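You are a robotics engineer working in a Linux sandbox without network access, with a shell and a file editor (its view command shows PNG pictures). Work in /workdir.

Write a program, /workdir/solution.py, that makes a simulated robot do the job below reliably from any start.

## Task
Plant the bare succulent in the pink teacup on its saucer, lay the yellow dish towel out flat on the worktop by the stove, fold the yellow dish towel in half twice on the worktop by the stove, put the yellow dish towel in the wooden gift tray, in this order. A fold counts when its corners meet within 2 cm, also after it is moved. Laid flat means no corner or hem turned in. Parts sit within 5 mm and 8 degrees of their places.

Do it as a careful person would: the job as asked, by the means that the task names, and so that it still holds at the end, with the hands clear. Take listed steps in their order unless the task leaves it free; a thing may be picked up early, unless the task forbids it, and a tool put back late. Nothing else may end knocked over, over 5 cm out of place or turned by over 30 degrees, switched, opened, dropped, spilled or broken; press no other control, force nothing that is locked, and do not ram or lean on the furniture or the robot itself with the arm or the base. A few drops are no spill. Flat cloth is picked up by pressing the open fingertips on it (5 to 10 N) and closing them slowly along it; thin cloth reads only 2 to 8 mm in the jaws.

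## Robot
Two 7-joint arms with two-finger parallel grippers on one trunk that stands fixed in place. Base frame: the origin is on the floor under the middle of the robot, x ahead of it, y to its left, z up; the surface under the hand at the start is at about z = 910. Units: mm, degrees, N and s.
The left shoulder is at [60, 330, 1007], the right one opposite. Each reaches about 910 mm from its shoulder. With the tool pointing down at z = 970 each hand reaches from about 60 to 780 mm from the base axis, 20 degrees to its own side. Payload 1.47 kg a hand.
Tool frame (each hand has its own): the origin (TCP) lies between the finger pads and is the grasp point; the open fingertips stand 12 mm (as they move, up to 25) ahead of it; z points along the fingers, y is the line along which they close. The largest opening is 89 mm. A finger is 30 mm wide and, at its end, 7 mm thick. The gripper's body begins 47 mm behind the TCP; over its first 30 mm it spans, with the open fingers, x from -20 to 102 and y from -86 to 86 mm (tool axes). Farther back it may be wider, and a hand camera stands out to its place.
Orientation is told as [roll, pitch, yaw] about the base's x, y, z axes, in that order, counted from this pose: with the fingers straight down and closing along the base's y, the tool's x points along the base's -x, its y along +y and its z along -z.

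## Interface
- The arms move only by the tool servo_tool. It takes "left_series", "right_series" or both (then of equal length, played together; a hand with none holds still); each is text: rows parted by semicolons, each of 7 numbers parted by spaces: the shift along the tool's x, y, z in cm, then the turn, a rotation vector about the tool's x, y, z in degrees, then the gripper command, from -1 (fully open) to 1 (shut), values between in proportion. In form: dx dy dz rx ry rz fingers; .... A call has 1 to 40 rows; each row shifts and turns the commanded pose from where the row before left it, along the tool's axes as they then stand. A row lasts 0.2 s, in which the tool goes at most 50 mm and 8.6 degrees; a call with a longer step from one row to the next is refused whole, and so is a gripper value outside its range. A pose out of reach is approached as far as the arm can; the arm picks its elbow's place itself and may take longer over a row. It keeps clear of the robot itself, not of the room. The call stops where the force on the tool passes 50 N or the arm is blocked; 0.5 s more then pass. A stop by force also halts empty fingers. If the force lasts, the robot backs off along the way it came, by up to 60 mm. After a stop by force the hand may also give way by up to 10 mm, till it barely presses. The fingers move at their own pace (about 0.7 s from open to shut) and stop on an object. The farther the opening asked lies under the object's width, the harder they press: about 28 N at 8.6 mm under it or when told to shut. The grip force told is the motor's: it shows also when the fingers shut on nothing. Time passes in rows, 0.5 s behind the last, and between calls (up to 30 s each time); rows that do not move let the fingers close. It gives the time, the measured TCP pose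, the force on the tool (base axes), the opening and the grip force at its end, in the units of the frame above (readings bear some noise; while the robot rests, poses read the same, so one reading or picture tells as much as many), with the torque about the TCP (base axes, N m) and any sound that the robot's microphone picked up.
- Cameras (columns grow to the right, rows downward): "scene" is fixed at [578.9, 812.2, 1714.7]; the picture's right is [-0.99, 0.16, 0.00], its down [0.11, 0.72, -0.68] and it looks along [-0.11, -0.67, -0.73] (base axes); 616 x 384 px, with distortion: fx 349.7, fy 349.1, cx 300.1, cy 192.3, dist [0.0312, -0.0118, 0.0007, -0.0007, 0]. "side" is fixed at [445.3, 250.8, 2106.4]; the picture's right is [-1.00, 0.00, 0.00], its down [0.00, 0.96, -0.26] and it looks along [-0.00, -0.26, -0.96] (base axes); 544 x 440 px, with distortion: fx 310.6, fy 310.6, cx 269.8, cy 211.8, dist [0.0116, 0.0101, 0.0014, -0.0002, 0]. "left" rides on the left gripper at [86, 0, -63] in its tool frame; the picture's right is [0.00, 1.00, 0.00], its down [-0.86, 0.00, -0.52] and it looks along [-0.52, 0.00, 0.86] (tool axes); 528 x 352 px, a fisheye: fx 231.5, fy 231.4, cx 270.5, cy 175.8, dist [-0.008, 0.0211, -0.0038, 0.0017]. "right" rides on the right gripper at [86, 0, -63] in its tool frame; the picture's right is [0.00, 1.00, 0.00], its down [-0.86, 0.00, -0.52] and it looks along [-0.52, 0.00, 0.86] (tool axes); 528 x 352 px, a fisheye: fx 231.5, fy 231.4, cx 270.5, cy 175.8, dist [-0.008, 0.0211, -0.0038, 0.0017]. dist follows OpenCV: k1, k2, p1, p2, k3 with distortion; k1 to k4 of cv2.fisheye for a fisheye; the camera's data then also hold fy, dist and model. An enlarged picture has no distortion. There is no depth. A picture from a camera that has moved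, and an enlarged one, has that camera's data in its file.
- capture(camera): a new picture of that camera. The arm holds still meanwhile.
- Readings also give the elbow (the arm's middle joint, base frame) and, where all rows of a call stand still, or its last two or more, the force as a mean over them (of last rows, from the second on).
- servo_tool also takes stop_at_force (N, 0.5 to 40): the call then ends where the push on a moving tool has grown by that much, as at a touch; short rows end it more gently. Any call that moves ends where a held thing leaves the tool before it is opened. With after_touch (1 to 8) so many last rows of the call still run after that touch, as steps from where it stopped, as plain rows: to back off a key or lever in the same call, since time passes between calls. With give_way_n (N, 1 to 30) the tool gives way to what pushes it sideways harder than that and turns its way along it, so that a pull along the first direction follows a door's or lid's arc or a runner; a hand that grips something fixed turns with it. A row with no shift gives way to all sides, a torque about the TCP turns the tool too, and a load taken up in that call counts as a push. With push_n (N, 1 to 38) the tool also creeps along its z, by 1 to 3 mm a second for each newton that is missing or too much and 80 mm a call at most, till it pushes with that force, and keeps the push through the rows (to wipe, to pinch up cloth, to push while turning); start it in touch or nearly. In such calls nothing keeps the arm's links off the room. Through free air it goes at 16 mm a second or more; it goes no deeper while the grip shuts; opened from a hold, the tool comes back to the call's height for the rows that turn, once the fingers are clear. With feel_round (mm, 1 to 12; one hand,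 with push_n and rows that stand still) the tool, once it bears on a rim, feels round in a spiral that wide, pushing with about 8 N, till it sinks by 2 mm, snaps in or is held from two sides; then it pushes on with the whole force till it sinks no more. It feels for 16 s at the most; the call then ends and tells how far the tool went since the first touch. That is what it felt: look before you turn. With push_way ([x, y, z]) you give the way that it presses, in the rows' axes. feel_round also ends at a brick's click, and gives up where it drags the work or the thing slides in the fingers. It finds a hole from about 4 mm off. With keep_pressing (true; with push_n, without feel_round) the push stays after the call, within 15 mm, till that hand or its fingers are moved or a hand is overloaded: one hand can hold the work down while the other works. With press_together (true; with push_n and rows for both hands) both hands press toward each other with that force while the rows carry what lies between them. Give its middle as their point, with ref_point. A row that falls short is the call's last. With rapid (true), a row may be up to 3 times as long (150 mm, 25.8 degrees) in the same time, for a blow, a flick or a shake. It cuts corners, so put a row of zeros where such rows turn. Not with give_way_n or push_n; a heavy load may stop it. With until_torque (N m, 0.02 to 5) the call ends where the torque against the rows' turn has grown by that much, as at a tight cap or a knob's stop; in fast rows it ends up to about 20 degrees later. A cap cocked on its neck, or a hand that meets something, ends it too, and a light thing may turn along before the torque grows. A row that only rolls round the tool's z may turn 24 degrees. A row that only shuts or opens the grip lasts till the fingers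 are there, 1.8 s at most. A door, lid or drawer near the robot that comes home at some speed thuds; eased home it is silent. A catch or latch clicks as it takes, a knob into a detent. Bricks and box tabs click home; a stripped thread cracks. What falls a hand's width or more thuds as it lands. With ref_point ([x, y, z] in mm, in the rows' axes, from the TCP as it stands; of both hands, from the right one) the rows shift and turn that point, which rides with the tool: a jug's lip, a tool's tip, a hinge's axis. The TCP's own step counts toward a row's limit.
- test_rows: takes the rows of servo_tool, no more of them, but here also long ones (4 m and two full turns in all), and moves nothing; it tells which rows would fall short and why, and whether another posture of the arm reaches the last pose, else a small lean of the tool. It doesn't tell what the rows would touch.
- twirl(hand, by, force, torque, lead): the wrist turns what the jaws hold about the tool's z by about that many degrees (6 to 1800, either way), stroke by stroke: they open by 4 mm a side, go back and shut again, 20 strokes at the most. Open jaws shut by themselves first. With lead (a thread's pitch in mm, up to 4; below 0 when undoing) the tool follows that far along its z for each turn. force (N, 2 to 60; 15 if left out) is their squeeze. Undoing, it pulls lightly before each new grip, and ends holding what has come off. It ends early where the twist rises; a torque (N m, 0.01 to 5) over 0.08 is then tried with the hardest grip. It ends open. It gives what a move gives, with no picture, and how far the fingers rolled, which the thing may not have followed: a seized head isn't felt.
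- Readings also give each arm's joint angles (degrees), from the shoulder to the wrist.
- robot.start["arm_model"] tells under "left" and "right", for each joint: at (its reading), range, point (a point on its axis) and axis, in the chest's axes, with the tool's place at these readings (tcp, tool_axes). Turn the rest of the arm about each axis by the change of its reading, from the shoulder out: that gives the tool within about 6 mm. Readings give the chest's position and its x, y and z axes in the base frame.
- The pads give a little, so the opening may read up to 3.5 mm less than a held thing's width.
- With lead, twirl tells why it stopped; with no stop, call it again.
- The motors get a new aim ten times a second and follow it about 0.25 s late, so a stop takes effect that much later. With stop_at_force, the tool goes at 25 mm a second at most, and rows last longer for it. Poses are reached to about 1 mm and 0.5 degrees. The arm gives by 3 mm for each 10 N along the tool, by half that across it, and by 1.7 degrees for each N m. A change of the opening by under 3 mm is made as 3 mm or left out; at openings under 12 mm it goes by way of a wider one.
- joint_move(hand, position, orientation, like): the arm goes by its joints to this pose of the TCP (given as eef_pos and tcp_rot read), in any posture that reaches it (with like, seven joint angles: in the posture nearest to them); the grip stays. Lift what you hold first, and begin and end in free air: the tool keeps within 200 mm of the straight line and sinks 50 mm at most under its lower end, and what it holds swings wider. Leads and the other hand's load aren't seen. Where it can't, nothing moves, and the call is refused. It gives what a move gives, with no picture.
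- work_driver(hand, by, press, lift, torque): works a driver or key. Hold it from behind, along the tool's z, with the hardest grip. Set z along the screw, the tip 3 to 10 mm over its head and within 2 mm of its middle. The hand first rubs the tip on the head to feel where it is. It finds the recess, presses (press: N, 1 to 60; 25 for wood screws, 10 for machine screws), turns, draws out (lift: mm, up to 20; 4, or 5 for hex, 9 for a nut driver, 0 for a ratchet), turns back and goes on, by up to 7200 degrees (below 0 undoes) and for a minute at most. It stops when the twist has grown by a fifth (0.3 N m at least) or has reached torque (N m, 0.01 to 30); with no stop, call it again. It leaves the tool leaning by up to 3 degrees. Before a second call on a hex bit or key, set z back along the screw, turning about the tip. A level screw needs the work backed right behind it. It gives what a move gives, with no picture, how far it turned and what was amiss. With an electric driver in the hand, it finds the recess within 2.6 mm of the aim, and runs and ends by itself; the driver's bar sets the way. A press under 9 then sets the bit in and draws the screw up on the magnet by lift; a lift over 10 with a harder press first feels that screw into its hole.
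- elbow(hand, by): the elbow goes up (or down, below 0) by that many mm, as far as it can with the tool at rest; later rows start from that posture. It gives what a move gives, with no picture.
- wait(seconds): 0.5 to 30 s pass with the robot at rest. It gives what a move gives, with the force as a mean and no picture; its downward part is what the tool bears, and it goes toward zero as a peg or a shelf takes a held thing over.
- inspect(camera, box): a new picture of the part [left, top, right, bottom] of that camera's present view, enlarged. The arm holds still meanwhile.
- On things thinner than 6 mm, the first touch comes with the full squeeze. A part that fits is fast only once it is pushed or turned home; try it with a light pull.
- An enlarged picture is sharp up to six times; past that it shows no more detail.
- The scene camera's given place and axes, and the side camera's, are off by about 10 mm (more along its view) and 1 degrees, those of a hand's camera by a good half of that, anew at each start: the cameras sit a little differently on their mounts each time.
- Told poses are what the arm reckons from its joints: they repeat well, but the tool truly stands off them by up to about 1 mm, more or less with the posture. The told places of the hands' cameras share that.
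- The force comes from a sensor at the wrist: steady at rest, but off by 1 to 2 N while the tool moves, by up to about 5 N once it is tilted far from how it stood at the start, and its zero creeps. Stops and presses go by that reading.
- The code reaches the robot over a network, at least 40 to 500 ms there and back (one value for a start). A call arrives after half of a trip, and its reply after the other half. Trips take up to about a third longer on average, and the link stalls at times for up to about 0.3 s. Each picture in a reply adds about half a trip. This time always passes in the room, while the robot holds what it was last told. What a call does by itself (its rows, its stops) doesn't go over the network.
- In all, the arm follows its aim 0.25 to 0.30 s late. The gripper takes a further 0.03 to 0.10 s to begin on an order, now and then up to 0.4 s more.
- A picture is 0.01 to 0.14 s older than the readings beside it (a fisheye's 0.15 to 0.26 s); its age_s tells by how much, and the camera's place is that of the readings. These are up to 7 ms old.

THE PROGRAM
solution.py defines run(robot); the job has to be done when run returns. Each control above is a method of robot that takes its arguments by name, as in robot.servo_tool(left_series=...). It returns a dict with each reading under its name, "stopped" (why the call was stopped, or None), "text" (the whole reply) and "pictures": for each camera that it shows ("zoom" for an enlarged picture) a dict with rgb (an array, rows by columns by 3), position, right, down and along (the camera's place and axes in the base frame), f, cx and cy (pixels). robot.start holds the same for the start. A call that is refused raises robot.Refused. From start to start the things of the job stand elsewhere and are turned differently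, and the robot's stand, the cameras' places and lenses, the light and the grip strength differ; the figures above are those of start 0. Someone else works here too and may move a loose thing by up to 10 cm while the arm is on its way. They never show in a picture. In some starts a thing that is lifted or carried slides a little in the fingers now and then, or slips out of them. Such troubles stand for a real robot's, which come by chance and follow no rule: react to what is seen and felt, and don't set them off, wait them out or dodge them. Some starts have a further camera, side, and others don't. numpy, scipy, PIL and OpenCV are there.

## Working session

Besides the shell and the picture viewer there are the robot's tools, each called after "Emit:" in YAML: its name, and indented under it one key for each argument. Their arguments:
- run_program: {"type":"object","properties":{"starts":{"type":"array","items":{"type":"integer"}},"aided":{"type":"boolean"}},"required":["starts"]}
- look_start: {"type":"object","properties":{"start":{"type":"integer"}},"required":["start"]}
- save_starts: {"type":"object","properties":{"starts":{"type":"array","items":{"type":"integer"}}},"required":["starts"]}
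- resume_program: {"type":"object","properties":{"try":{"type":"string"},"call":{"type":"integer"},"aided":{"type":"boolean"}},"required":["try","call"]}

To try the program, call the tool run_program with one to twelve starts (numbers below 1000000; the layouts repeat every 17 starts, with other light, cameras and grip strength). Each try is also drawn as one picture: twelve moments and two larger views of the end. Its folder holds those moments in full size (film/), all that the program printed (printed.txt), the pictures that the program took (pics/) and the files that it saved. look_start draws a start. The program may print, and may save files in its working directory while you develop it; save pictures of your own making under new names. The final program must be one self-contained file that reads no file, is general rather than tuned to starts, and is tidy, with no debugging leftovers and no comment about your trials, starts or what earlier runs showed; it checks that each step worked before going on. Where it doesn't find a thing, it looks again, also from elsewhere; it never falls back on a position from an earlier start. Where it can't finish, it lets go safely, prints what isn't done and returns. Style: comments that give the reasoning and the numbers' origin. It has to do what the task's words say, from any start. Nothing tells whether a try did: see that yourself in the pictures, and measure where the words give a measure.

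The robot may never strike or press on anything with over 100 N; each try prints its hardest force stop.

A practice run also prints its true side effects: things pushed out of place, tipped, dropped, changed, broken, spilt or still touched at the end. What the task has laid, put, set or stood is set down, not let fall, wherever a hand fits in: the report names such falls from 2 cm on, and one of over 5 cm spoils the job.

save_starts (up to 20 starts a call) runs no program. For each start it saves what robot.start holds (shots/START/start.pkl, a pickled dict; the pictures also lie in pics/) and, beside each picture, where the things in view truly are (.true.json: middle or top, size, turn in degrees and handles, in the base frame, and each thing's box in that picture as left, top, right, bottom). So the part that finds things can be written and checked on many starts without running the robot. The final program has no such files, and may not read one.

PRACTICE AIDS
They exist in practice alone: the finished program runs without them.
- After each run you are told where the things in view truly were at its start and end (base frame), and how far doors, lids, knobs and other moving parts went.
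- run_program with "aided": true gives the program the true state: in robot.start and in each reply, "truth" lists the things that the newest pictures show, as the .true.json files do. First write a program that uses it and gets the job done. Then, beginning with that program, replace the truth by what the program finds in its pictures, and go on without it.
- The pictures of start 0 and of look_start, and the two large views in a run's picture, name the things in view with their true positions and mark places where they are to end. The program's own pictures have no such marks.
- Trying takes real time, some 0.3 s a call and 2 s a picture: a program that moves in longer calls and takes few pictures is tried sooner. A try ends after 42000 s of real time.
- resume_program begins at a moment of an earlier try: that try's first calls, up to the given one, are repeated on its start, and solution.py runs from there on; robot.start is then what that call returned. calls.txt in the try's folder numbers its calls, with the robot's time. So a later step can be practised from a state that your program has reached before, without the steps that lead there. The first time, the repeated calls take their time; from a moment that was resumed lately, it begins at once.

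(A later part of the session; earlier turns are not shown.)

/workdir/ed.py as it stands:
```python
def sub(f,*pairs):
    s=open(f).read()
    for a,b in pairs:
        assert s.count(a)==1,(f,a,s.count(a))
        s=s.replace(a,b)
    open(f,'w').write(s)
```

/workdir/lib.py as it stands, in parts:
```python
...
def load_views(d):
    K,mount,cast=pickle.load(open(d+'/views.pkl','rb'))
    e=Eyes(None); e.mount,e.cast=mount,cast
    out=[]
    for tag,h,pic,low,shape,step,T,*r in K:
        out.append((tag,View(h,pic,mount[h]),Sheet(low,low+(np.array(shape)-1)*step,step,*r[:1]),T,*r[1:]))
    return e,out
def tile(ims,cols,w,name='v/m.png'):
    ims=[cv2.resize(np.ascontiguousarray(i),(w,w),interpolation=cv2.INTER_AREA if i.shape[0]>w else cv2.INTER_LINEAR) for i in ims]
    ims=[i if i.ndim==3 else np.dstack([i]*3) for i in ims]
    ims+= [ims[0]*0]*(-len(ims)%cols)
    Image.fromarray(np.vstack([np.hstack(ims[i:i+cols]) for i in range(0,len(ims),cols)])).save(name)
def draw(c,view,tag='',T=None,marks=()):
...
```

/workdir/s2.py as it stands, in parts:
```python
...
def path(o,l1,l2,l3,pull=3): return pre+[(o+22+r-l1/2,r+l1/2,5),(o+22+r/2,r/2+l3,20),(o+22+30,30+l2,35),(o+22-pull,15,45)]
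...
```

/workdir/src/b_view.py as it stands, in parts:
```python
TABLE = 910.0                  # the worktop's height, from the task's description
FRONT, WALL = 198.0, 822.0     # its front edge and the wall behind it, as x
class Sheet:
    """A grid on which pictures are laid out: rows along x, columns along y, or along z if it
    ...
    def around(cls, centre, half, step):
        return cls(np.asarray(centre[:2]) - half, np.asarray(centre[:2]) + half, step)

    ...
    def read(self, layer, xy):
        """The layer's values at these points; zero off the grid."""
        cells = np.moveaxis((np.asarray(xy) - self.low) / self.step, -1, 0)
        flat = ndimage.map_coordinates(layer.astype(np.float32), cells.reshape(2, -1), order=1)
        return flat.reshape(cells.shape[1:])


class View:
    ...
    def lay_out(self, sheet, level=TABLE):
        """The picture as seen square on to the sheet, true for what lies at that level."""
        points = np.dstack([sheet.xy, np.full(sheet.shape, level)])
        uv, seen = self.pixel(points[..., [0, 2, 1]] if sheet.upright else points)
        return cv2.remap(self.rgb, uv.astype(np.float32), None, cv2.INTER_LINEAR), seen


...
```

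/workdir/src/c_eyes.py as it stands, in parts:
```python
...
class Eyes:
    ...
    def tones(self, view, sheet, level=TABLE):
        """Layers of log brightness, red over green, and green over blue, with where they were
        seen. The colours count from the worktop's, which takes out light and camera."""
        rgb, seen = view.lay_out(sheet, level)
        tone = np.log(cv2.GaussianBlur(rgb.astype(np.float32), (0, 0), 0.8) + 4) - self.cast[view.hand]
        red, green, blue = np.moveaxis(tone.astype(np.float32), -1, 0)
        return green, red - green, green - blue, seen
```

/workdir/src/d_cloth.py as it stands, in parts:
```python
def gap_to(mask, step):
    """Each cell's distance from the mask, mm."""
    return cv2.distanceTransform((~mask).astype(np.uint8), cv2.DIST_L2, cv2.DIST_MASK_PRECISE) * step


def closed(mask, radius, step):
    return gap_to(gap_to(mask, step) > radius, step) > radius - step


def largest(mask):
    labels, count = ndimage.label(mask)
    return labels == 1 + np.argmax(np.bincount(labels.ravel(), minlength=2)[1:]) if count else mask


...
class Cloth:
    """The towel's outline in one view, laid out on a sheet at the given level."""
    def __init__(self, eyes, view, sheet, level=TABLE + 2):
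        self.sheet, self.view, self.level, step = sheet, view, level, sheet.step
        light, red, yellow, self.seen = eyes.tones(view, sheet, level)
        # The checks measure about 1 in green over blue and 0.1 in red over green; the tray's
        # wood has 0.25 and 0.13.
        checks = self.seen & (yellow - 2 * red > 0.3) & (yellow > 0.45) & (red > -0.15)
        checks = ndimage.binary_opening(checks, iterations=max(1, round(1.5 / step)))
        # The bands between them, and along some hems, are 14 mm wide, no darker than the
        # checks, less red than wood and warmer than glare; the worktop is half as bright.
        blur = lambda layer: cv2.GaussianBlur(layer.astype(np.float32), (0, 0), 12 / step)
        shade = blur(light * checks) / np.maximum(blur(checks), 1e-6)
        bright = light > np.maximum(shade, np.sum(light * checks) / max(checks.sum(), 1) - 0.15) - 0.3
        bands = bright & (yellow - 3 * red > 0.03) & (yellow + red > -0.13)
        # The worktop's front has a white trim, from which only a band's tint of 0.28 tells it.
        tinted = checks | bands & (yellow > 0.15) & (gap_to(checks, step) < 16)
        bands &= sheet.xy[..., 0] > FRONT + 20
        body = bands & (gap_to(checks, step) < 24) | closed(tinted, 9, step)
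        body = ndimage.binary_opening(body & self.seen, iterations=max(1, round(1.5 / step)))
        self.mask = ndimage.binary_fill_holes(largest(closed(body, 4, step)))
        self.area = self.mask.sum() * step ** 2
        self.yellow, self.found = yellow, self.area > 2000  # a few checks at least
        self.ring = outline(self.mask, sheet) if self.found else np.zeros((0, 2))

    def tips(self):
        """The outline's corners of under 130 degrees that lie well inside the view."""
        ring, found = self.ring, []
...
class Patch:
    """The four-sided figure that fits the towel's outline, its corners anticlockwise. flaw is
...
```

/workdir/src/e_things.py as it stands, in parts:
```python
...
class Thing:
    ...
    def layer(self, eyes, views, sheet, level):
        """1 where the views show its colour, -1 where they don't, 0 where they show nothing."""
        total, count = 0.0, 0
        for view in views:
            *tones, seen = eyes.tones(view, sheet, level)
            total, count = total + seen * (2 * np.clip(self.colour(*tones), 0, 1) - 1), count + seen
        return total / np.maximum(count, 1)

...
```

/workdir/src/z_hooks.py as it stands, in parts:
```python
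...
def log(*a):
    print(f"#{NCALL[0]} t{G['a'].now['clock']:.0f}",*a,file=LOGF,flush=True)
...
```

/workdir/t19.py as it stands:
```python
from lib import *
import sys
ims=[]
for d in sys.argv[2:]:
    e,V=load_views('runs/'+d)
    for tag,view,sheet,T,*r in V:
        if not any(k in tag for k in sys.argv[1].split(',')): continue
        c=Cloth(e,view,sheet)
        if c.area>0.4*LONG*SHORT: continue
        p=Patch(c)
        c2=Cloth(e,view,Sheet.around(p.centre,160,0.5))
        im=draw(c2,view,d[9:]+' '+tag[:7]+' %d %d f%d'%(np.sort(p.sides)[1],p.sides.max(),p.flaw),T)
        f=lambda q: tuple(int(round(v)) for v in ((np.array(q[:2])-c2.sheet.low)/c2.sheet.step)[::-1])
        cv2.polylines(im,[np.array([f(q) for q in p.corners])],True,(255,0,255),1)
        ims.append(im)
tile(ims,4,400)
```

View /workdir/v/m.png

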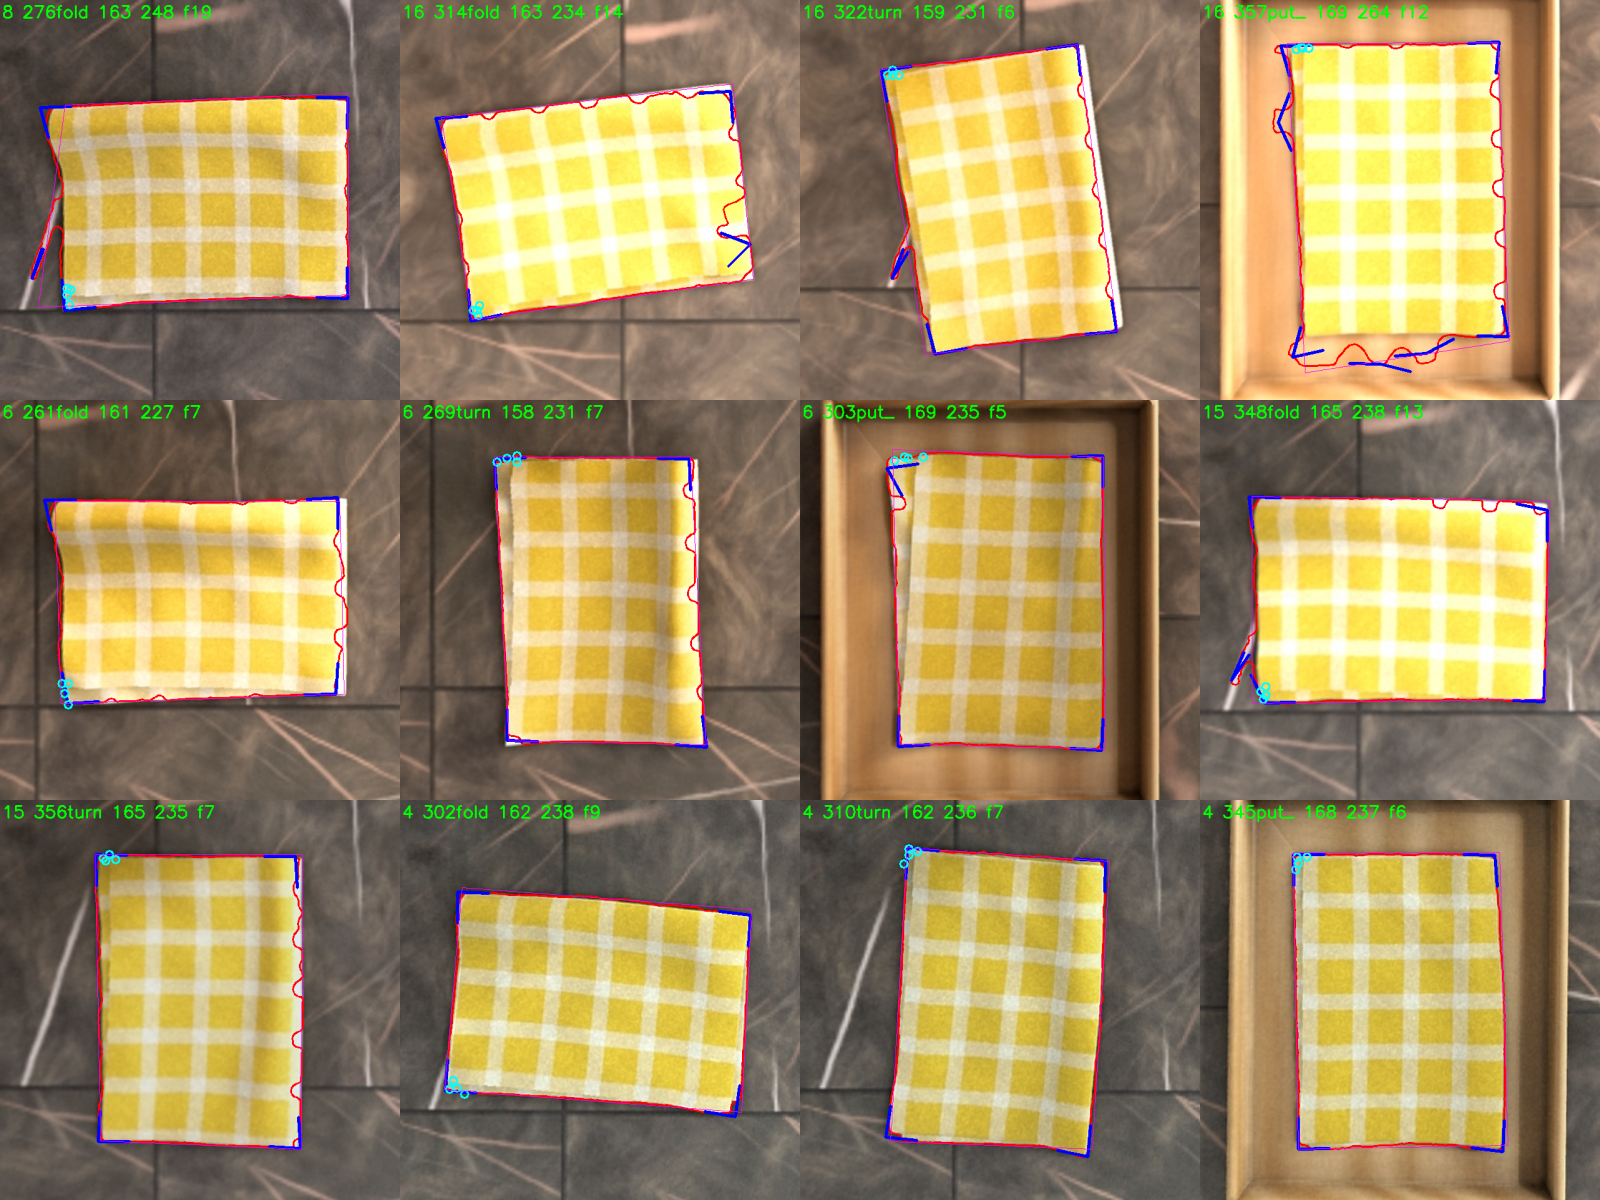

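```bash
cd /workdir && cat > t21.py <<'EOF'
import re,glob,sys,numpy as np
np.set_printoptions(precision=0,suppress=True,linewidth=220)
def C(l): return np.array([[float(v) for v in p.split(',')] for p in re.search(r'T (\S+ \S+ \S+ \S+) open',l).group(1).split()])
def V(l): return np.array([float(v) for v in re.search(r'corners \[([^\]]*)\]',l).group(1).split()]).reshape(2,2)
rows=[]
for d in sorted(glob.glob(sys.argv[1])):
    L=open(d+'/log.txt').read().split('\n')
    i1=[i for i,l in enumerate(L) if '>> f1ok' in l]
    if not i1: continue
    i=i1[0]; cs=[l for l in L[:i] if ' corners [' in l]; th=[l for l in L[:i] if 'take_hem depth' in l][-1]
    m=C([l for l in L[:i] if ' measure ' in l][-1]); c=C(cs[-1]); v=V(cs[-1]); h=V(cs[-2]); ch=C(cs[-2])
    up=np.flatnonzero(c[:,2]>100); up=up[np.argsort(-c[up,1])]; lo=3-up
    out=f"{d[5:8]}_{d[14:]:2} hemmeas {h[:,1].mean()-ch[up,1].mean():+.0f} held {c[up,1].mean():+.0f} meas {v[:,1].mean()-c[lo,1].mean():+.0f} F1 dx{(m[up]-m[lo])[:,0]} dy{(m[up]-m[lo])[:,1]}"
    r=[h[:,1].mean()-ch[up,1].mean(),c[up,1].mean(),v[:,1].mean()-c[lo,1].mean(),(m[up]-m[lo])[:,0].mean(),(m[up]-m[lo])[:,1].mean()]
    i2=[i for i,l in enumerate(L) if '>> f2' in l]
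    if i2 and '051' not in d:
        m=C([l for l in L[:i2[0]] if ' measure ' in l][-1]); order=[lo[1],up[1],up[0],lo[0]]
        out+=f" F2 x{m[order,0]-m[order[0],0]} y{m[order,1]-m[order[0],1]}"
        if len(i2)>1 and ' in' in ''.join(L[i2[1]-1:i2[1]+3]) or len(i2)>1 and 'apart' in L[i2[1]+1]:
            m=C([l for l in L[:i2[1]] if ' measure ' in l][-1]); out+=f" IN {-(m[order,1]-m[order[0],1])} {m[order,0]-m[order[0],0]}"
    print(out); rows.append(r)
print(np.round(np.mean(rows,0),1).tolist(),np.round(np.std(rows,0),1).tolist())
EOF
python3 t21.py 'runs/05[13]_*'
```

```text
Traceback (most recent call last):
  File "/workdir/t21.py", line 11, in <module>
    m=C([l for l in L[:i] if ' measure ' in l][-1]); c=C(cs[-1]); v=V(cs[-1]); h=V(cs[-2]); ch=C(cs[-2])
                                                         ~~^^^^
IndexError: list index out of range
```

```bash
cd /workdir && sed -i "s/if ' corners \[' in l/if 'corners [' in l/" t21.py && python3 t21.py 'runs/05[13]_*'
```

```text
051_10 hemmeas -1 held +2 meas +2 F1 dx[-9. -5.] dy[2. 5.]
051_11 hemmeas -1 held +2 meas +0 F1 dx[-2. -2.] dy[3. 2.]
051_12 hemmeas -0 held +0 meas +1 F1 dx[-8. -6.] dy[0. 3.]
051_14 hemmeas -2 held +4 meas -0 F1 dx[-4. -6.] dy[1. 5.]
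051_3  hemmeas -1 held +0 meas -0 F1 dx[-1. -3.] dy[1. 3.]
051_5  hemmeas -2 held +2 meas +2 F1 dx[-10.   1.] dy[1. 0.]
051_7  hemmeas +1 held -2 meas -3 F1 dx[-5. -2.] dy[-4. -7.]
053_1  hemmeas -3 held +3 meas +0 F1 dx[-5.  1.] dy[1. 3.] F2 x[ 0. -2.  6.  2.] y[0. 1. 1. 6.] IN [-0. -1.  6. -1.] [0. 1. 1. 3.]
053_10 hemmeas -0 held -2 meas -1 F1 dx[-5. -9.] dy[-2. -1.] F2 x[0. 1. 7. 5.] y[ 0. -6. -5. -3.] IN [-0. -0.  7.  1.] [ 0. -5. -3. -3.]
053_12 hemmeas -0 held +1 meas +0 F1 dx[-1. -8.] dy[0. 1.] F2 x[ 0. -1.  9.  5.] y[ 0. -6. -2. -1.] IN [-0. -1.  6. -1.] [ 0. -3. -3. -4.]
053_13 hemmeas -3 held +4 meas +2 F1 dx[-2. -4.] dy[2. 6.] F2 x[ 0. -4.  8. -1.] y[ 0. -5.  1.  1.] IN [-0. -2.  8. -1.] [ 0. -2.  3.  1.]
053_15 hemmeas -2 held +0 meas +2 F1 dx[-5. -5.] dy[1. 2.] F2 x[ 0. -3.  3. -7.] y[ 0. -4. -2.  0.]
053_16 hemmeas -1 held +1 meas -2 F1 dx[-7. -4.] dy[-2.  1.] F2 x[ 0.  0.  4. -4.] y[ 0. -3.  1.  2.] IN [-0.  1.  5. -5.] [ 0. -1.  1.  0.]
053_2  hemmeas -5 held +4 meas +2 F1 dx[-6. -6.] dy[4. 7.] F2 x[ 0. -6.  6. -6.] y[ 0. -5. -2.  0.] IN [-0. -5.  6. -5.] [ 0. -2.  0.  0.]
053_4  hemmeas -0 held +0 meas +4 F1 dx[-4. -8.] dy[1. 3.] F2 x[  0.  -5.  -4. -11.] y[  0.  -6. -12.  -9.] IN [-0. -2. -1. -9.] [  0.  -5. -10. -10.]
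053_6  hemmeas -3 held +5 meas +3 F1 dx[-1. -3.] dy[10.  6.] F2 x[ 0. -8.  9. -8.] y[ 0. -2.  3.  3.] IN [ -0.  -3.   8. -15.] [0. 1. 3. 0.]
053_8  hemmeas -5 held +5 meas -0 F1 dx[-5.  0.] dy[6. 5.] F2 x[ 0. -5.  8. -4.] y[0. 0. 2. 3.]
053_9  hemmeas -3 held +1 meas -0 F1 dx[-1. -5.] dy[-1.  0.] F2 x[ 0.  0. 10.  7.] y[ 0. -4.  0.  1.] IN [-0.  1.  8.  2.] [ 0. -2. -2. -4.]
[-1.8, 1.8, 0.6, -4.3, 1.9] [1.5, 2.0, 1.7, 1.8, 2.9]
```

```bash
cd /workdir && cp src/d_cloth.py bak/d_cloth053.py && cat > /tmp/e2.py <<'EOF'
import sys; sys.path.insert(0,'/workdir')
from ed import sub
sub('src/d_cloth.py',
('''def largest(mask):''','''def opened(mask, radius, step):
    return ~closed(~mask, radius, step)


def largest(mask):'''),
('''        bands = bright & (yellow - 3 * red > 0.03) & (yellow + red > -0.13)
''','''        bands = bright & (yellow - 3 * red > 0.03) & (yellow + red > -0.13)
        # Where the checks are nearly overexposed, tints tell nothing, but the bands are white.
        washed = (shade > np.log(205)) & (gap_to(checks, step) < 20)
        bands = washed & (light > shade) | bands & ~(washed & (light < shade - 0.12))
'''),
('''        body = bands & (gap_to(checks, step) < 24) | closed(tinted, 9, step)
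        body = ndimage.binary_opening(body & self.seen, iterations=max(1, round(1.5 / step)))
        self.mask = ndimage.binary_fill_holes(largest(closed(body, 4, step)))
''','''        body = closed(tinted, 9, step)
        # The marble's white veins are narrower than a band with the checks behind it.
        body |= opened(ndimage.binary_fill_holes(closed(body | bands & (gap_to(checks, step) < 22), 1.5, step)), 7, step)
        body = ndimage.binary_opening(body & self.seen, iterations=max(1, round(1.5 / step)))
        self.mask = ndimage.binary_fill_holes(largest(closed(body, 4, step)))
'''))
EOF
python3 /tmp/e2.py; python3 t20.py; sed -i 's/Sheet.around(p.centre,160,0.5)/Sheet.around(p.centre,160,1.0)/; s/tile(ims,4,400)/tile(ims,6,266)/' t19.py; python3 t19.py fold,put_in 053_start8 053_start16 053_start6 053_start15 053_start4
```

```text
flat 19 med [3.61 6.13 3.7  3.66] sd [2.18 2.1  2.55 2.18] min [-0.13  2.14  0.66 -1.42] max [ 8.23 10.45 12.18  7.52] flaw med 6 max 10
     [('053_1', '199', 0, 1, 8, 1, 8)]
f1 29 med [230.15 231.47 320.64 322.38] sd [1.61 1.49 1.77 1.63] min [225.62 229.77 316.13 318.49] max [232.44 237.14 324.31 324.76] flaw med 5 max 8
     []
f2 28 med [162.42 165.44 230.68 236.01] sd [3.45 2.45 2.04 2.82] min [154.76 157.57 226.73 231.14] max [168.   168.68 234.23 242.62] flaw med 7 max 15
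     [('053_16', '314', -4, -3, -4, -1, 14), ('053_16', '322', -8, 1, -2, -4, 5), ('053_6', '269', -7, -8, -3, -5, 6)]
in 16 med [168.18 172.06 236.16 238.31] sd [2.24 2.06 1.77 4.58] min [161.05 166.93 234.38 235.34] max [170.67 174.35 241.29 255.91] flaw med 6 max 11
     [('053_16', '357', -7, -1, 5, 18, 11)]
hem 131 med [2.03 0.51] sd [1.94 7.66] min [ -4.19 -10.58] max [ 8.   39.39] flaw med 0 max 0
     [('051_0', '234', 0, 38, 0), ('051_0', '267', 5, 36, 0), ('051_0', '300', 6, 38, 0), ('051_10', '268', -2, -6, 0), ('051_14', '340', -1, -7, 0), ('051_7', '350', -1, -5, 0), ('051_8', '206', 0, 39, 0), ('053_10', '172', -2, 6, 0), ('053_12', '170', 0, 14, 0)]
near 43 med [2.97 0.97] sd [1.73 1.95] min [-1.   -4.02] max [7.   4.04] flaw med 0 max 0
     []
far 11 med [2.87 0.13] sd [2.6  1.55] min [-4.   -2.81] max [6.99 1.99] flaw med 0 max 0
     [('053_4', '296', -7, 2, 0)]
```

View /workdir/v/m.png

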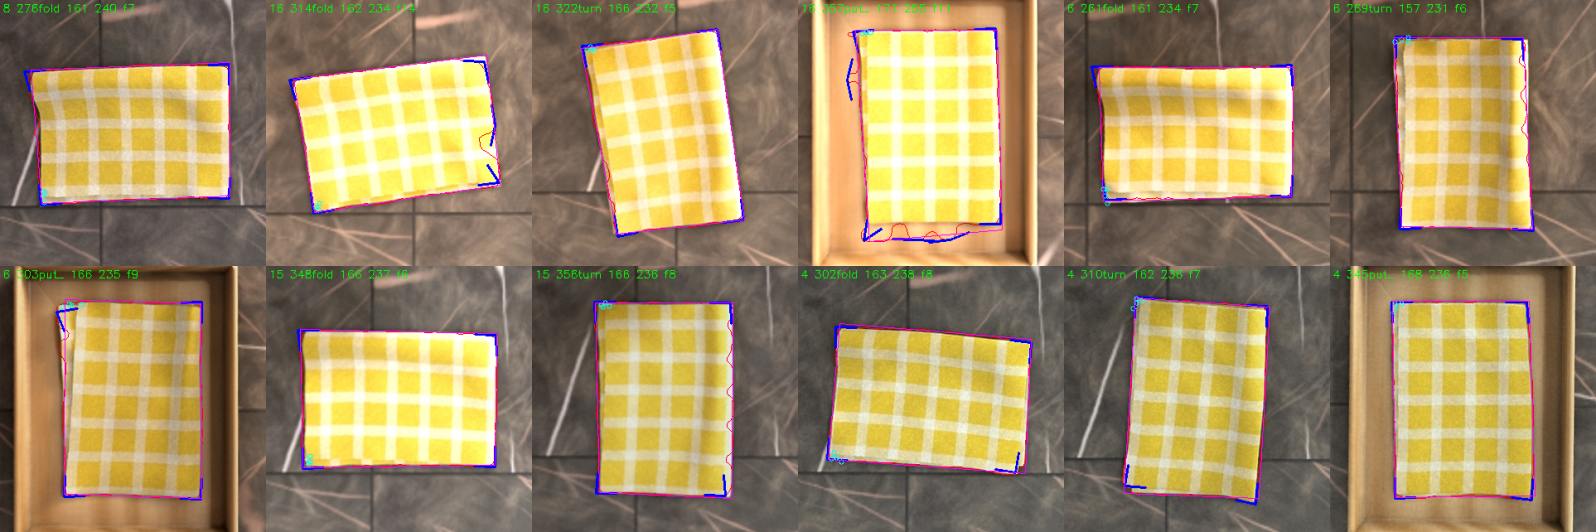

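```bash
cd /workdir && cat > /tmp/t.py <<'EOF'
import sys; sys.path.insert(0,'/workdir')
from lib import *
ims=[]
for d,tags in (('053_start16',('314','357')),('053_start6',('269',))):
  e,V=load_views('runs/'+d); print(e.cast)
  for tag,view,sheet,T,*r in V:
    if tag[:3] in tags:
        c=Cloth(e,view,sheet); p=Patch(c); sh=Sheet.around(p.centre,160,1.0)
        light,red,yellow,seen=e.tones(view,sh,TABLE+2); rgb,_=view.lay_out(sh,TABLE+2)
        f=lambda a,lo,hi:cv2.applyColorMap((np.clip((a-lo)/(hi-lo),0,1)*255).astype(np.uint8),cv2.COLORMAP_JET)[...,::-1]
        ims+=[rgb,f(np.exp(light),160,260),f(red,-.2,.3),f(yellow,-.3,.7)]
tile(ims,4,320)
EOF
python3 /tmp/t.py
```

```text
{'left': array([ 0.16,  0.  , -0.14]), 'right': array([ 0.15,  0.  , -0.17])}
{'left': array([ 0.16,  0.  , -0.15]), 'right': array([ 0.17,  0.  , -0.12])}
```

View /workdir/v/m.png

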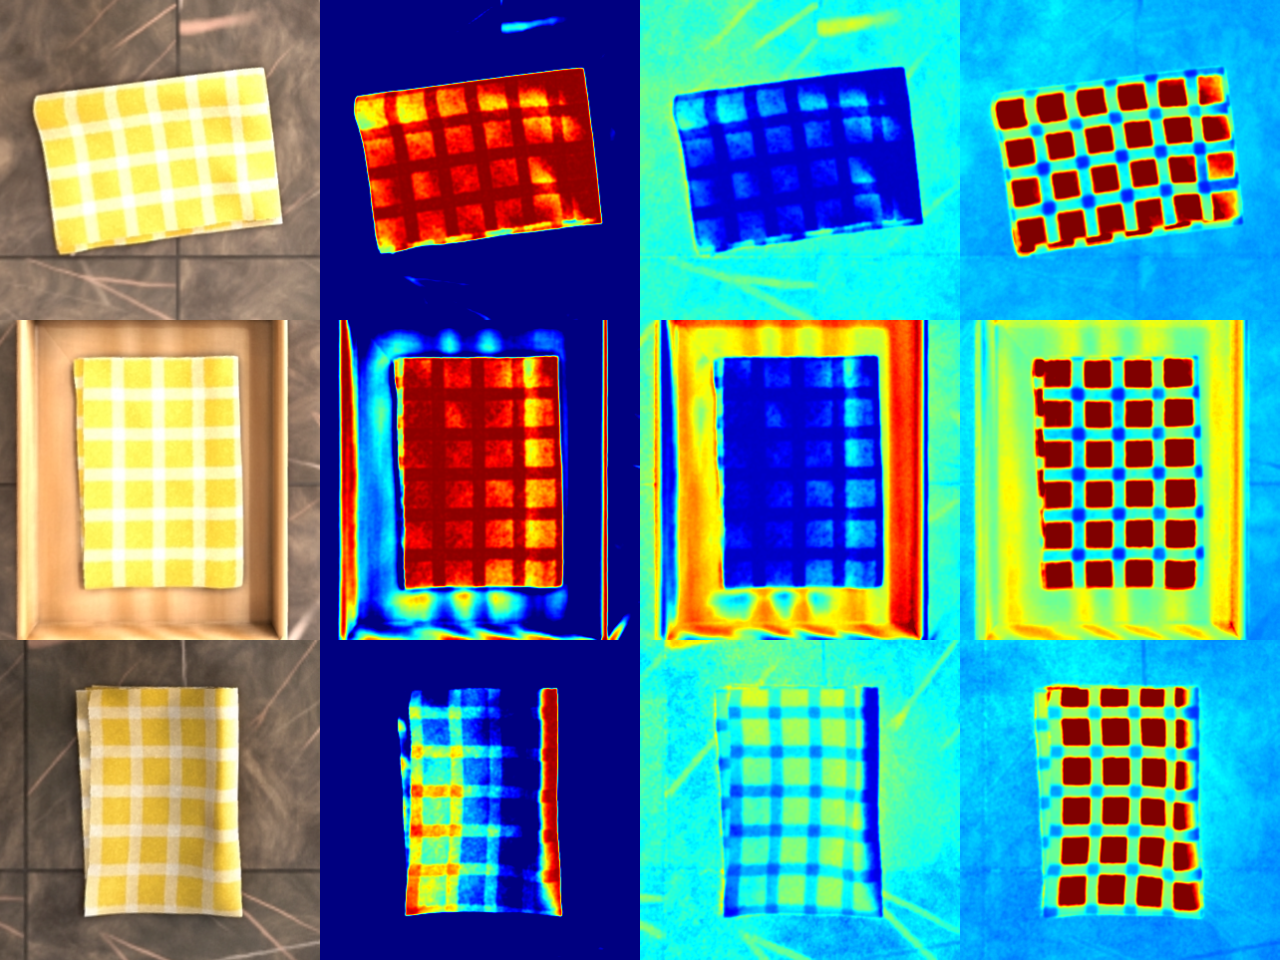

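```bash
cd /workdir && cat > /tmp/e3.py <<'EOF'
import sys; sys.path.insert(0,'/workdir')
from ed import sub
s=open('src/d_cloth.py').read()
a=s.index("        # The checks measure about 1 in green over blue"); b=s.index("        self.area = self.mask.sum()")
s=s[:a]+'''        # The checks measure about 1 in green over blue and 0.1 in red over green; the tray's
        # wood has 0.25 and 0.13. Red is the first to be overexposed, and then tells nothing.
        washed = light > np.log(225)
        checks = self.seen & (yellow - 2 * red > 0.3) & (yellow > 0.45) & ((red > -0.15) | washed)
        checks = ndimage.binary_opening(checks, iterations=max(1, round(1.5 / step)))
        away = gap_to(checks, step)
        # The bands between them, and along some hems, are 14 mm wide, no darker than the
        # checks, less red than wood and warmer than glare; the worktop is half as bright.
        blur = lambda layer: cv2.GaussianBlur(layer.astype(np.float32), (0, 0), 12 / step)
        shade = blur(light * checks) / np.maximum(blur(checks), 1e-6)
        shade = np.maximum(shade, np.sum(light * checks) / max(checks.sum(), 1) - 0.15)
        glaring = shade > np.log(205)
        bands = (light > shade - np.where(glaring, 0.12, 0.3)) & (yellow - 3 * red > 0.03)
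        bands &= (yellow + red > -0.13) | washed & glaring
        # The worktop's front has a white trim, from which only a band's tint of 0.28 tells it.
        body = closed(checks | bands & (yellow > 0.15) & (away < 16), 9, step)
        bands &= (sheet.xy[..., 0] > FRONT + 20) & (away < 22)
        # The marble's white veins are narrower than a band with the checks behind it.
        body |= opened(ndimage.binary_fill_holes(closed(body | bands, 1.5, step)), 7, step)
        body = ndimage.binary_opening(body & self.seen, iterations=max(1, round(1.5 / step)))
        self.mask = ndimage.binary_fill_holes(largest(closed(body, 4, step)))
'''+s[b:]
open('src/d_cloth.py','w').write(s)
EOF
python3 /tmp/e3.py; python3 t20.py; cat > t22.py <<'EOF'
from lib import *
# views where old and new masks differ most
ns=dict(globals()); exec(open('bak/d_cloth053.py').read(),ns); Old=ns['Cloth']
R=[]
for d in sorted(glob.glob('runs/053_*')):
    e,V=load_views(d)
    for tag,view,sheet,T,*r in V:
        if len(r) and sheet.upright: a,b=Old(e,view,sheet,r[0]),Cloth(e,view,sheet,r[0])
        else: a,b=Old(e,view,sheet),Cloth(e,view,sheet)
        if a.found and b.found:
            D=cdist(a.ring,b.ring); R.append((max(D.min(0).max(),D.min(1).max()),d,tag,a.ring,b,view))
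            R=sorted(R,key=lambda r:-r[0])[:12]
ims=[]
for h,d,tag,ring,b,view in R:
    im=draw(b,view,f'{d[14:]} {tag} {h:.0f}')
    for p in ring[::2]: cv2.circle(im,tuple(int(v) for v in ((p-b.sheet.low)/b.sheet.step)[::-1]),1,(0,255,0),-1)
    ims.append(im)
tile(ims,6,266)
EOF
python3 t22.py
```

```text
flat 19 med [3.61 6.13 3.76 3.66] sd [2.17 2.1  2.55 2.18] min [-0.13  2.14  0.66 -1.42] max [ 8.23 10.45 12.18  7.52] flaw med 6 max 10
     [('053_1', '199', 0, 1, 8, 1, 8)]
f1 29 med [230.15 231.47 320.64 322.34] sd [1.62 1.48 1.78 1.63] min [225.61 229.77 315.95 318.48] max [232.44 237.12 324.31 324.76] flaw med 5 max 8
     []
f2 28 med [162.42 165.41 230.68 236.01] sd [3.55 2.46 1.89 2.84] min [154.86 157.79 227.38 231.14] max [168.   168.68 234.23 242.62] flaw med 7 max 10
     [('053_16', '322', -8, 1, -2, -4, 5), ('053_6', '261', -7, -5, -1, -2, 6), ('053_6', '269', -7, -8, -3, -5, 6)]
in 16 med [168.18 172.06 236.16 238.31] sd [2.24 2.05 1.61 4.8 ] min [161.07 166.93 234.38 235.34] max [170.67 174.35 240.27 256.86] flaw med 6 max 12
     [('053_16', '357', -7, -1, 4, 19, 11)]
hem 131 med [2.03 0.51] sd [1.94 7.66] min [ -4.19 -10.58] max [ 8.   39.39] flaw med 0 max 0
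     [('051_0', '234', 0, 38, 0), ('051_0', '267', 5, 36, 0), ('051_0', '300', 6, 38, 0), ('051_10', '268', -2, -6, 0), ('051_14', '340', -1, -7, 0), ('051_7', '350', -1, -5, 0), ('051_8', '206', 0, 39, 0), ('053_10', '172', -2, 6, 0), ('053_12', '170', 0, 14, 0)]
near 43 med [2.97 0.97] sd [1.74 1.95] min [-1.   -4.02] max [7.   4.04] flaw med 0 max 0
     []
far 11 med [2.87 0.13] sd [2.63 1.55] min [-4.   -2.81] max [7.13 1.99] flaw med 0 max 0
     [('053_4', '296', -7, 2, 0)]
```

View /workdir/v/m.png

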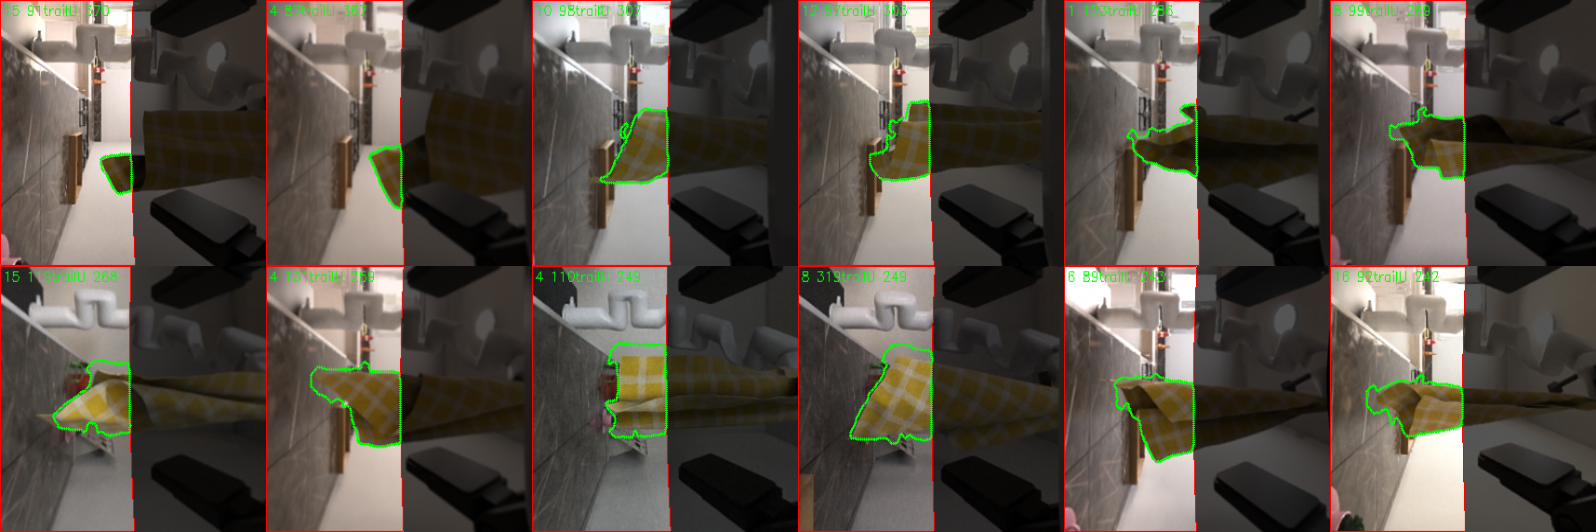

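```bash
cd /workdir && wc -l src/*.py && cat src/d_cloth.py
```

```text
   256 src/a_motion.py
   125 src/b_view.py
    70 src/c_eyes.py
     8 src/cal3.py
     2 src/cal6.py
   140 src/d_cloth.py
    23 src/e1.py
    34 src/e10.py
    15 src/e11.py
    78 src/e12.py
    22 src/e13.py
    11 src/e14.py
    15 src/e15.py
    15 src/e16.py
    42 src/e17.py
    19 src/e18.py
     2 src/e19.py
    14 src/e2.py
    17 src/e20.py
    14 src/e21.py
    21 src/e22.py
    18 src/e23.py
    53 src/e24.py
    29 src/e25.py
    13 src/e26.py
    22 src/e27.py
    22 src/e28.py
    10 src/e29.py
    15 src/e3.py
    28 src/e30.py
    23 src/e31.py
     9 src/e32.py
    35 src/e33.py
    11 src/e34.py
    16 src/e4.py
    19 src/e5.py
    15 src/e6.py
    43 src/e7.py
    17 src/e8.py
    15 src/e9.py
    96 src/e_things.py
   282 src/f_towel.py
   284 src/g_fold.py
   228 src/h_plant.py
    60 src/i_tray.py
    82 src/j_main.py
     4 src/p1.py
    45 src/x_debug.py
    19 src/x_exp.py
    50 src/xlib.py
    48 src/y_dev.py
   126 src/z_hooks.py
  2680 total


def gap_to(mask, step):
    """Each cell's distance from the mask, mm."""
    return cv2.distanceTransform((~mask).astype(np.uint8), cv2.DIST_L2, cv2.DIST_MASK_PRECISE) * step


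def closed(mask, radius, step):
    return gap_to(gap_to(mask, step) > radius, step) > radius - step


def opened(mask, radius, step):
    return ~closed(~mask, radius, step)


def largest(mask):
    labels, count = ndimage.label(mask)
    return labels == 1 + np.argmax(np.bincount(labels.ravel(), minlength=2)[1:]) if count else mask


def outline(mask, sheet):
    """The mask's outer edge, anticlockwise from above, a point every 2 mm."""
    contours, _ = cv2.findContours(mask.astype(np.uint8), cv2.RETR_EXTERNAL, cv2.CHAIN_APPROX_NONE)
    ring = sheet.point(max(contours, key=len)[:, 0, ::-1])
    ring = ndimage.gaussian_filter1d(ring, 1.0, axis=0, mode="wrap")
    if cv2.contourArea(ring.astype(np.float32), True) < 0:
        ring = ring[::-1]
    ring = np.vstack([ring, ring[:1]])
    run = np.r_[0, np.cumsum(np.linalg.norm(np.diff(ring, axis=0), axis=1))]
    return np.array([np.interp(np.arange(0, run[-1], 2.0), run, v) for v in ring.T]).T


class Tip:
    """A pointed place of the towel's outline. Its two hems leave it along the headings
    hems[0] and hems[1]; the cloth lies anticlockwise from the first."""

    def __init__(self, xy, hems):
        self.xy, self.hems = np.array(xy, float), tuple(hems)
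        self.angle = (hems[1] - hems[0]) % 360
        self.inward = hems[0] + self.angle / 2
        self.square = 72 < self.angle < 108  # as a corner of the cloth is, unless it is folded


class Cloth:
    """The towel's outline in one view, laid out on a sheet at the given level."""

    def __init__(self, eyes, view, sheet, level=TABLE + 2):
        self.sheet, self.view, self.level, step = sheet, view, level, sheet.step
        light, red, yellow, self.seen = eyes.tones(view, sheet, level)
        # The checks measure about 1 in green over blue and 0.1 in red over green; the tray's
        # wood has 0.25 and 0.13. Red is the first to be overexposed, and then tells nothing.
        washed = light > np.log(225)
        checks = self.seen & (yellow - 2 * red > 0.3) & (yellow > 0.45) & ((red > -0.15) | washed)
        checks = ndimage.binary_opening(checks, iterations=max(1, round(1.5 / step)))
        away = gap_to(checks, step)
        # The bands between them, and along some hems, are 14 mm wide, no darker than the
        # checks, less red than wood and warmer than glare; the worktop is half as bright.
        blur = lambda layer: cv2.GaussianBlur(layer.astype(np.float32), (0, 0), 12 / step)
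        shade = blur(light * checks) / np.maximum(blur(checks), 1e-6)
        shade = np.maximum(shade, np.sum(light * checks) / max(checks.sum(), 1) - 0.15)
        glaring = shade > np.log(205)
        bands = (light > shade - np.where(glaring, 0.12, 0.3)) & (yellow - 3 * red > 0.03)
        bands &= (yellow + red > -0.13) | washed & glaring
        # The worktop's front has a white trim, from which only a band's tint of 0.28 tells it.
        body = closed(checks | bands & (yellow > 0.15) & (away < 16), 9, step)
        bands &= (sheet.xy[..., 0] > FRONT + 20) & (away < 22)
        # The marble's white veins are narrower than a band with the checks behind it.
        body |= opened(ndimage.binary_fill_holes(closed(body | bands, 1.5, step)), 7, step)
        body = ndimage.binary_opening(body & self.seen, iterations=max(1, round(1.5 / step)))
        self.mask = ndimage.binary_fill_holes(largest(closed(body, 4, step)))
        self.area = self.mask.sum() * step ** 2
        self.yellow, self.found = yellow, self.area > 2000  # a few checks at least
        self.ring = outline(self.mask, sheet) if self.found else np.zeros((0, 2))

    def tips(self):
        """The outline's corners of under 130 degrees that lie well inside the view."""
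        ring, found = self.ring, []
        if len(ring) < 60:
            return found
        ahead, behind = np.roll(ring, -14, 0) - ring, np.roll(ring, 14, 0) - ring
        angle = np.degrees(np.arctan2(*behind.T[::-1]) - np.arctan2(*ahead.T[::-1])) % 360
        clear = self.sheet.read(gap_to(~np.pad(self.seen[1:-1, 1:-1], 1), self.sheet.step), ring) > 5
        for i in np.flatnonzero((angle == ndimage.minimum_filter1d(angle, 21, mode="wrap"))
                                & (angle < 130) & clear):
            lines = []
            for sign in (1, -1):
                arm = ring[(i + sign * np.arange(3, 26)) % len(ring)]
                along = np.linalg.svd(arm - arm.mean(0))[2][0]
                lines.append((arm.mean(0), along * np.sign(along @ (arm[-1] - arm[0]))))
            (p, u), (q, v) = lines
            meet = p + u * np.linalg.lstsq(np.c_[u, -v], q - p, rcond=None)[0][0]
            found.append(Tip(meet if dist(meet, ring[i]) < 8 else ring[i], (heading(u), heading(v))))
        return found

    def weave(self, xy, radius):
        """The heading of the pattern's bands round a place, to a quarter turn."""
        near = np.linalg.norm(self.sheet.xy - xy, axis=-1) < radius
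        near &= gap_to(~self.mask, self.sheet.step) > 4
        gx, gy = np.gradient(cv2.GaussianBlur(self.yellow, (0, 0), 1.5 / self.sheet.step))
        slope = (gx + 1j * gy)[near]
        return float(np.degrees(np.angle(np.sum(slope ** 4 / (np.abs(slope) ** 2 + 1e-12)))) / 4)


class Patch:
    """The four-sided figure that fits the towel's outline, its corners anticlockwise. flaw is
    how far its border strays from the outline: a turned-in corner or a flap shows there."""

    def __init__(self, cloth):
        ring = cloth.ring
        box = cv2.boxPoints(cv2.minAreaRect(ring.astype(np.float32))).astype(float)
        box = box[np.argsort([heading(p - box.mean(0)) for p in box])]
        lines = []
        for a, b in zip(box, np.roll(box, -1, 0)):
            u, length = unit(b - a), dist(a, b)
            along, inside = (ring - a) @ u, (ring - a) @ (-u[1], u[0])
            marks = np.linspace(0.15, 0.85, 15) * length
            edge = [inside[np.abs(along - mark) < 4].min() for mark in marks]
            slope, offset = theilslopes(edge, marks)[:2]
            lines.append((a + offset * np.array([-u[1], u[0]]), u + slope * np.array([-u[1], u[0]])))
        self.corners = np.array([p + u * np.linalg.solve(np.c_[u, -v], q - p)[0]
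                                 for (p, u), (q, v) in zip(np.roll(lines, 1, 0), lines)])
        self.centre = self.corners.mean(0)
        self.edges = np.roll(self.corners, -1, 0) - self.corners
        self.sides = np.linalg.norm(self.edges, axis=1)
        border = self.corners + np.linspace(0, 1, 120)[:, None, None] * self.edges
        self.flaw = cdist(border.reshape(-1, 2), ring).min(1).max()
        # The side that faces the robot, whether it is a long one, and the turn that squares it.
        front = np.argmin(self.edges[:, 1] / self.sides)
        self.crosswise = self.sides[front] + self.sides[front - 2] > self.sides.sum() / 2
        self.slant = wrap(-90 - heading(self.edges[front]))
        self.hems = [self.hem(ring, i) for i in np.roll(range(4), -front)]

    def hem(self, ring, i):
        """A side's ends, left and right as seen from outside. Where more than a small corner is
        missing, it ends where the outline leaves it."""
        a, u = self.corners[i], unit(self.edges[i])
        along, inside = (ring - a) @ u, np.abs((ring - a) @ (-u[1], u[0]))
        along = along[inside < inside.min() + 20]
        return np.array([corner if cdist([corner], ring).min() < 32 else a + end * u
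                         for corner, end in ((a, along.min()), (a + self.edges[i], along.max()))])
```

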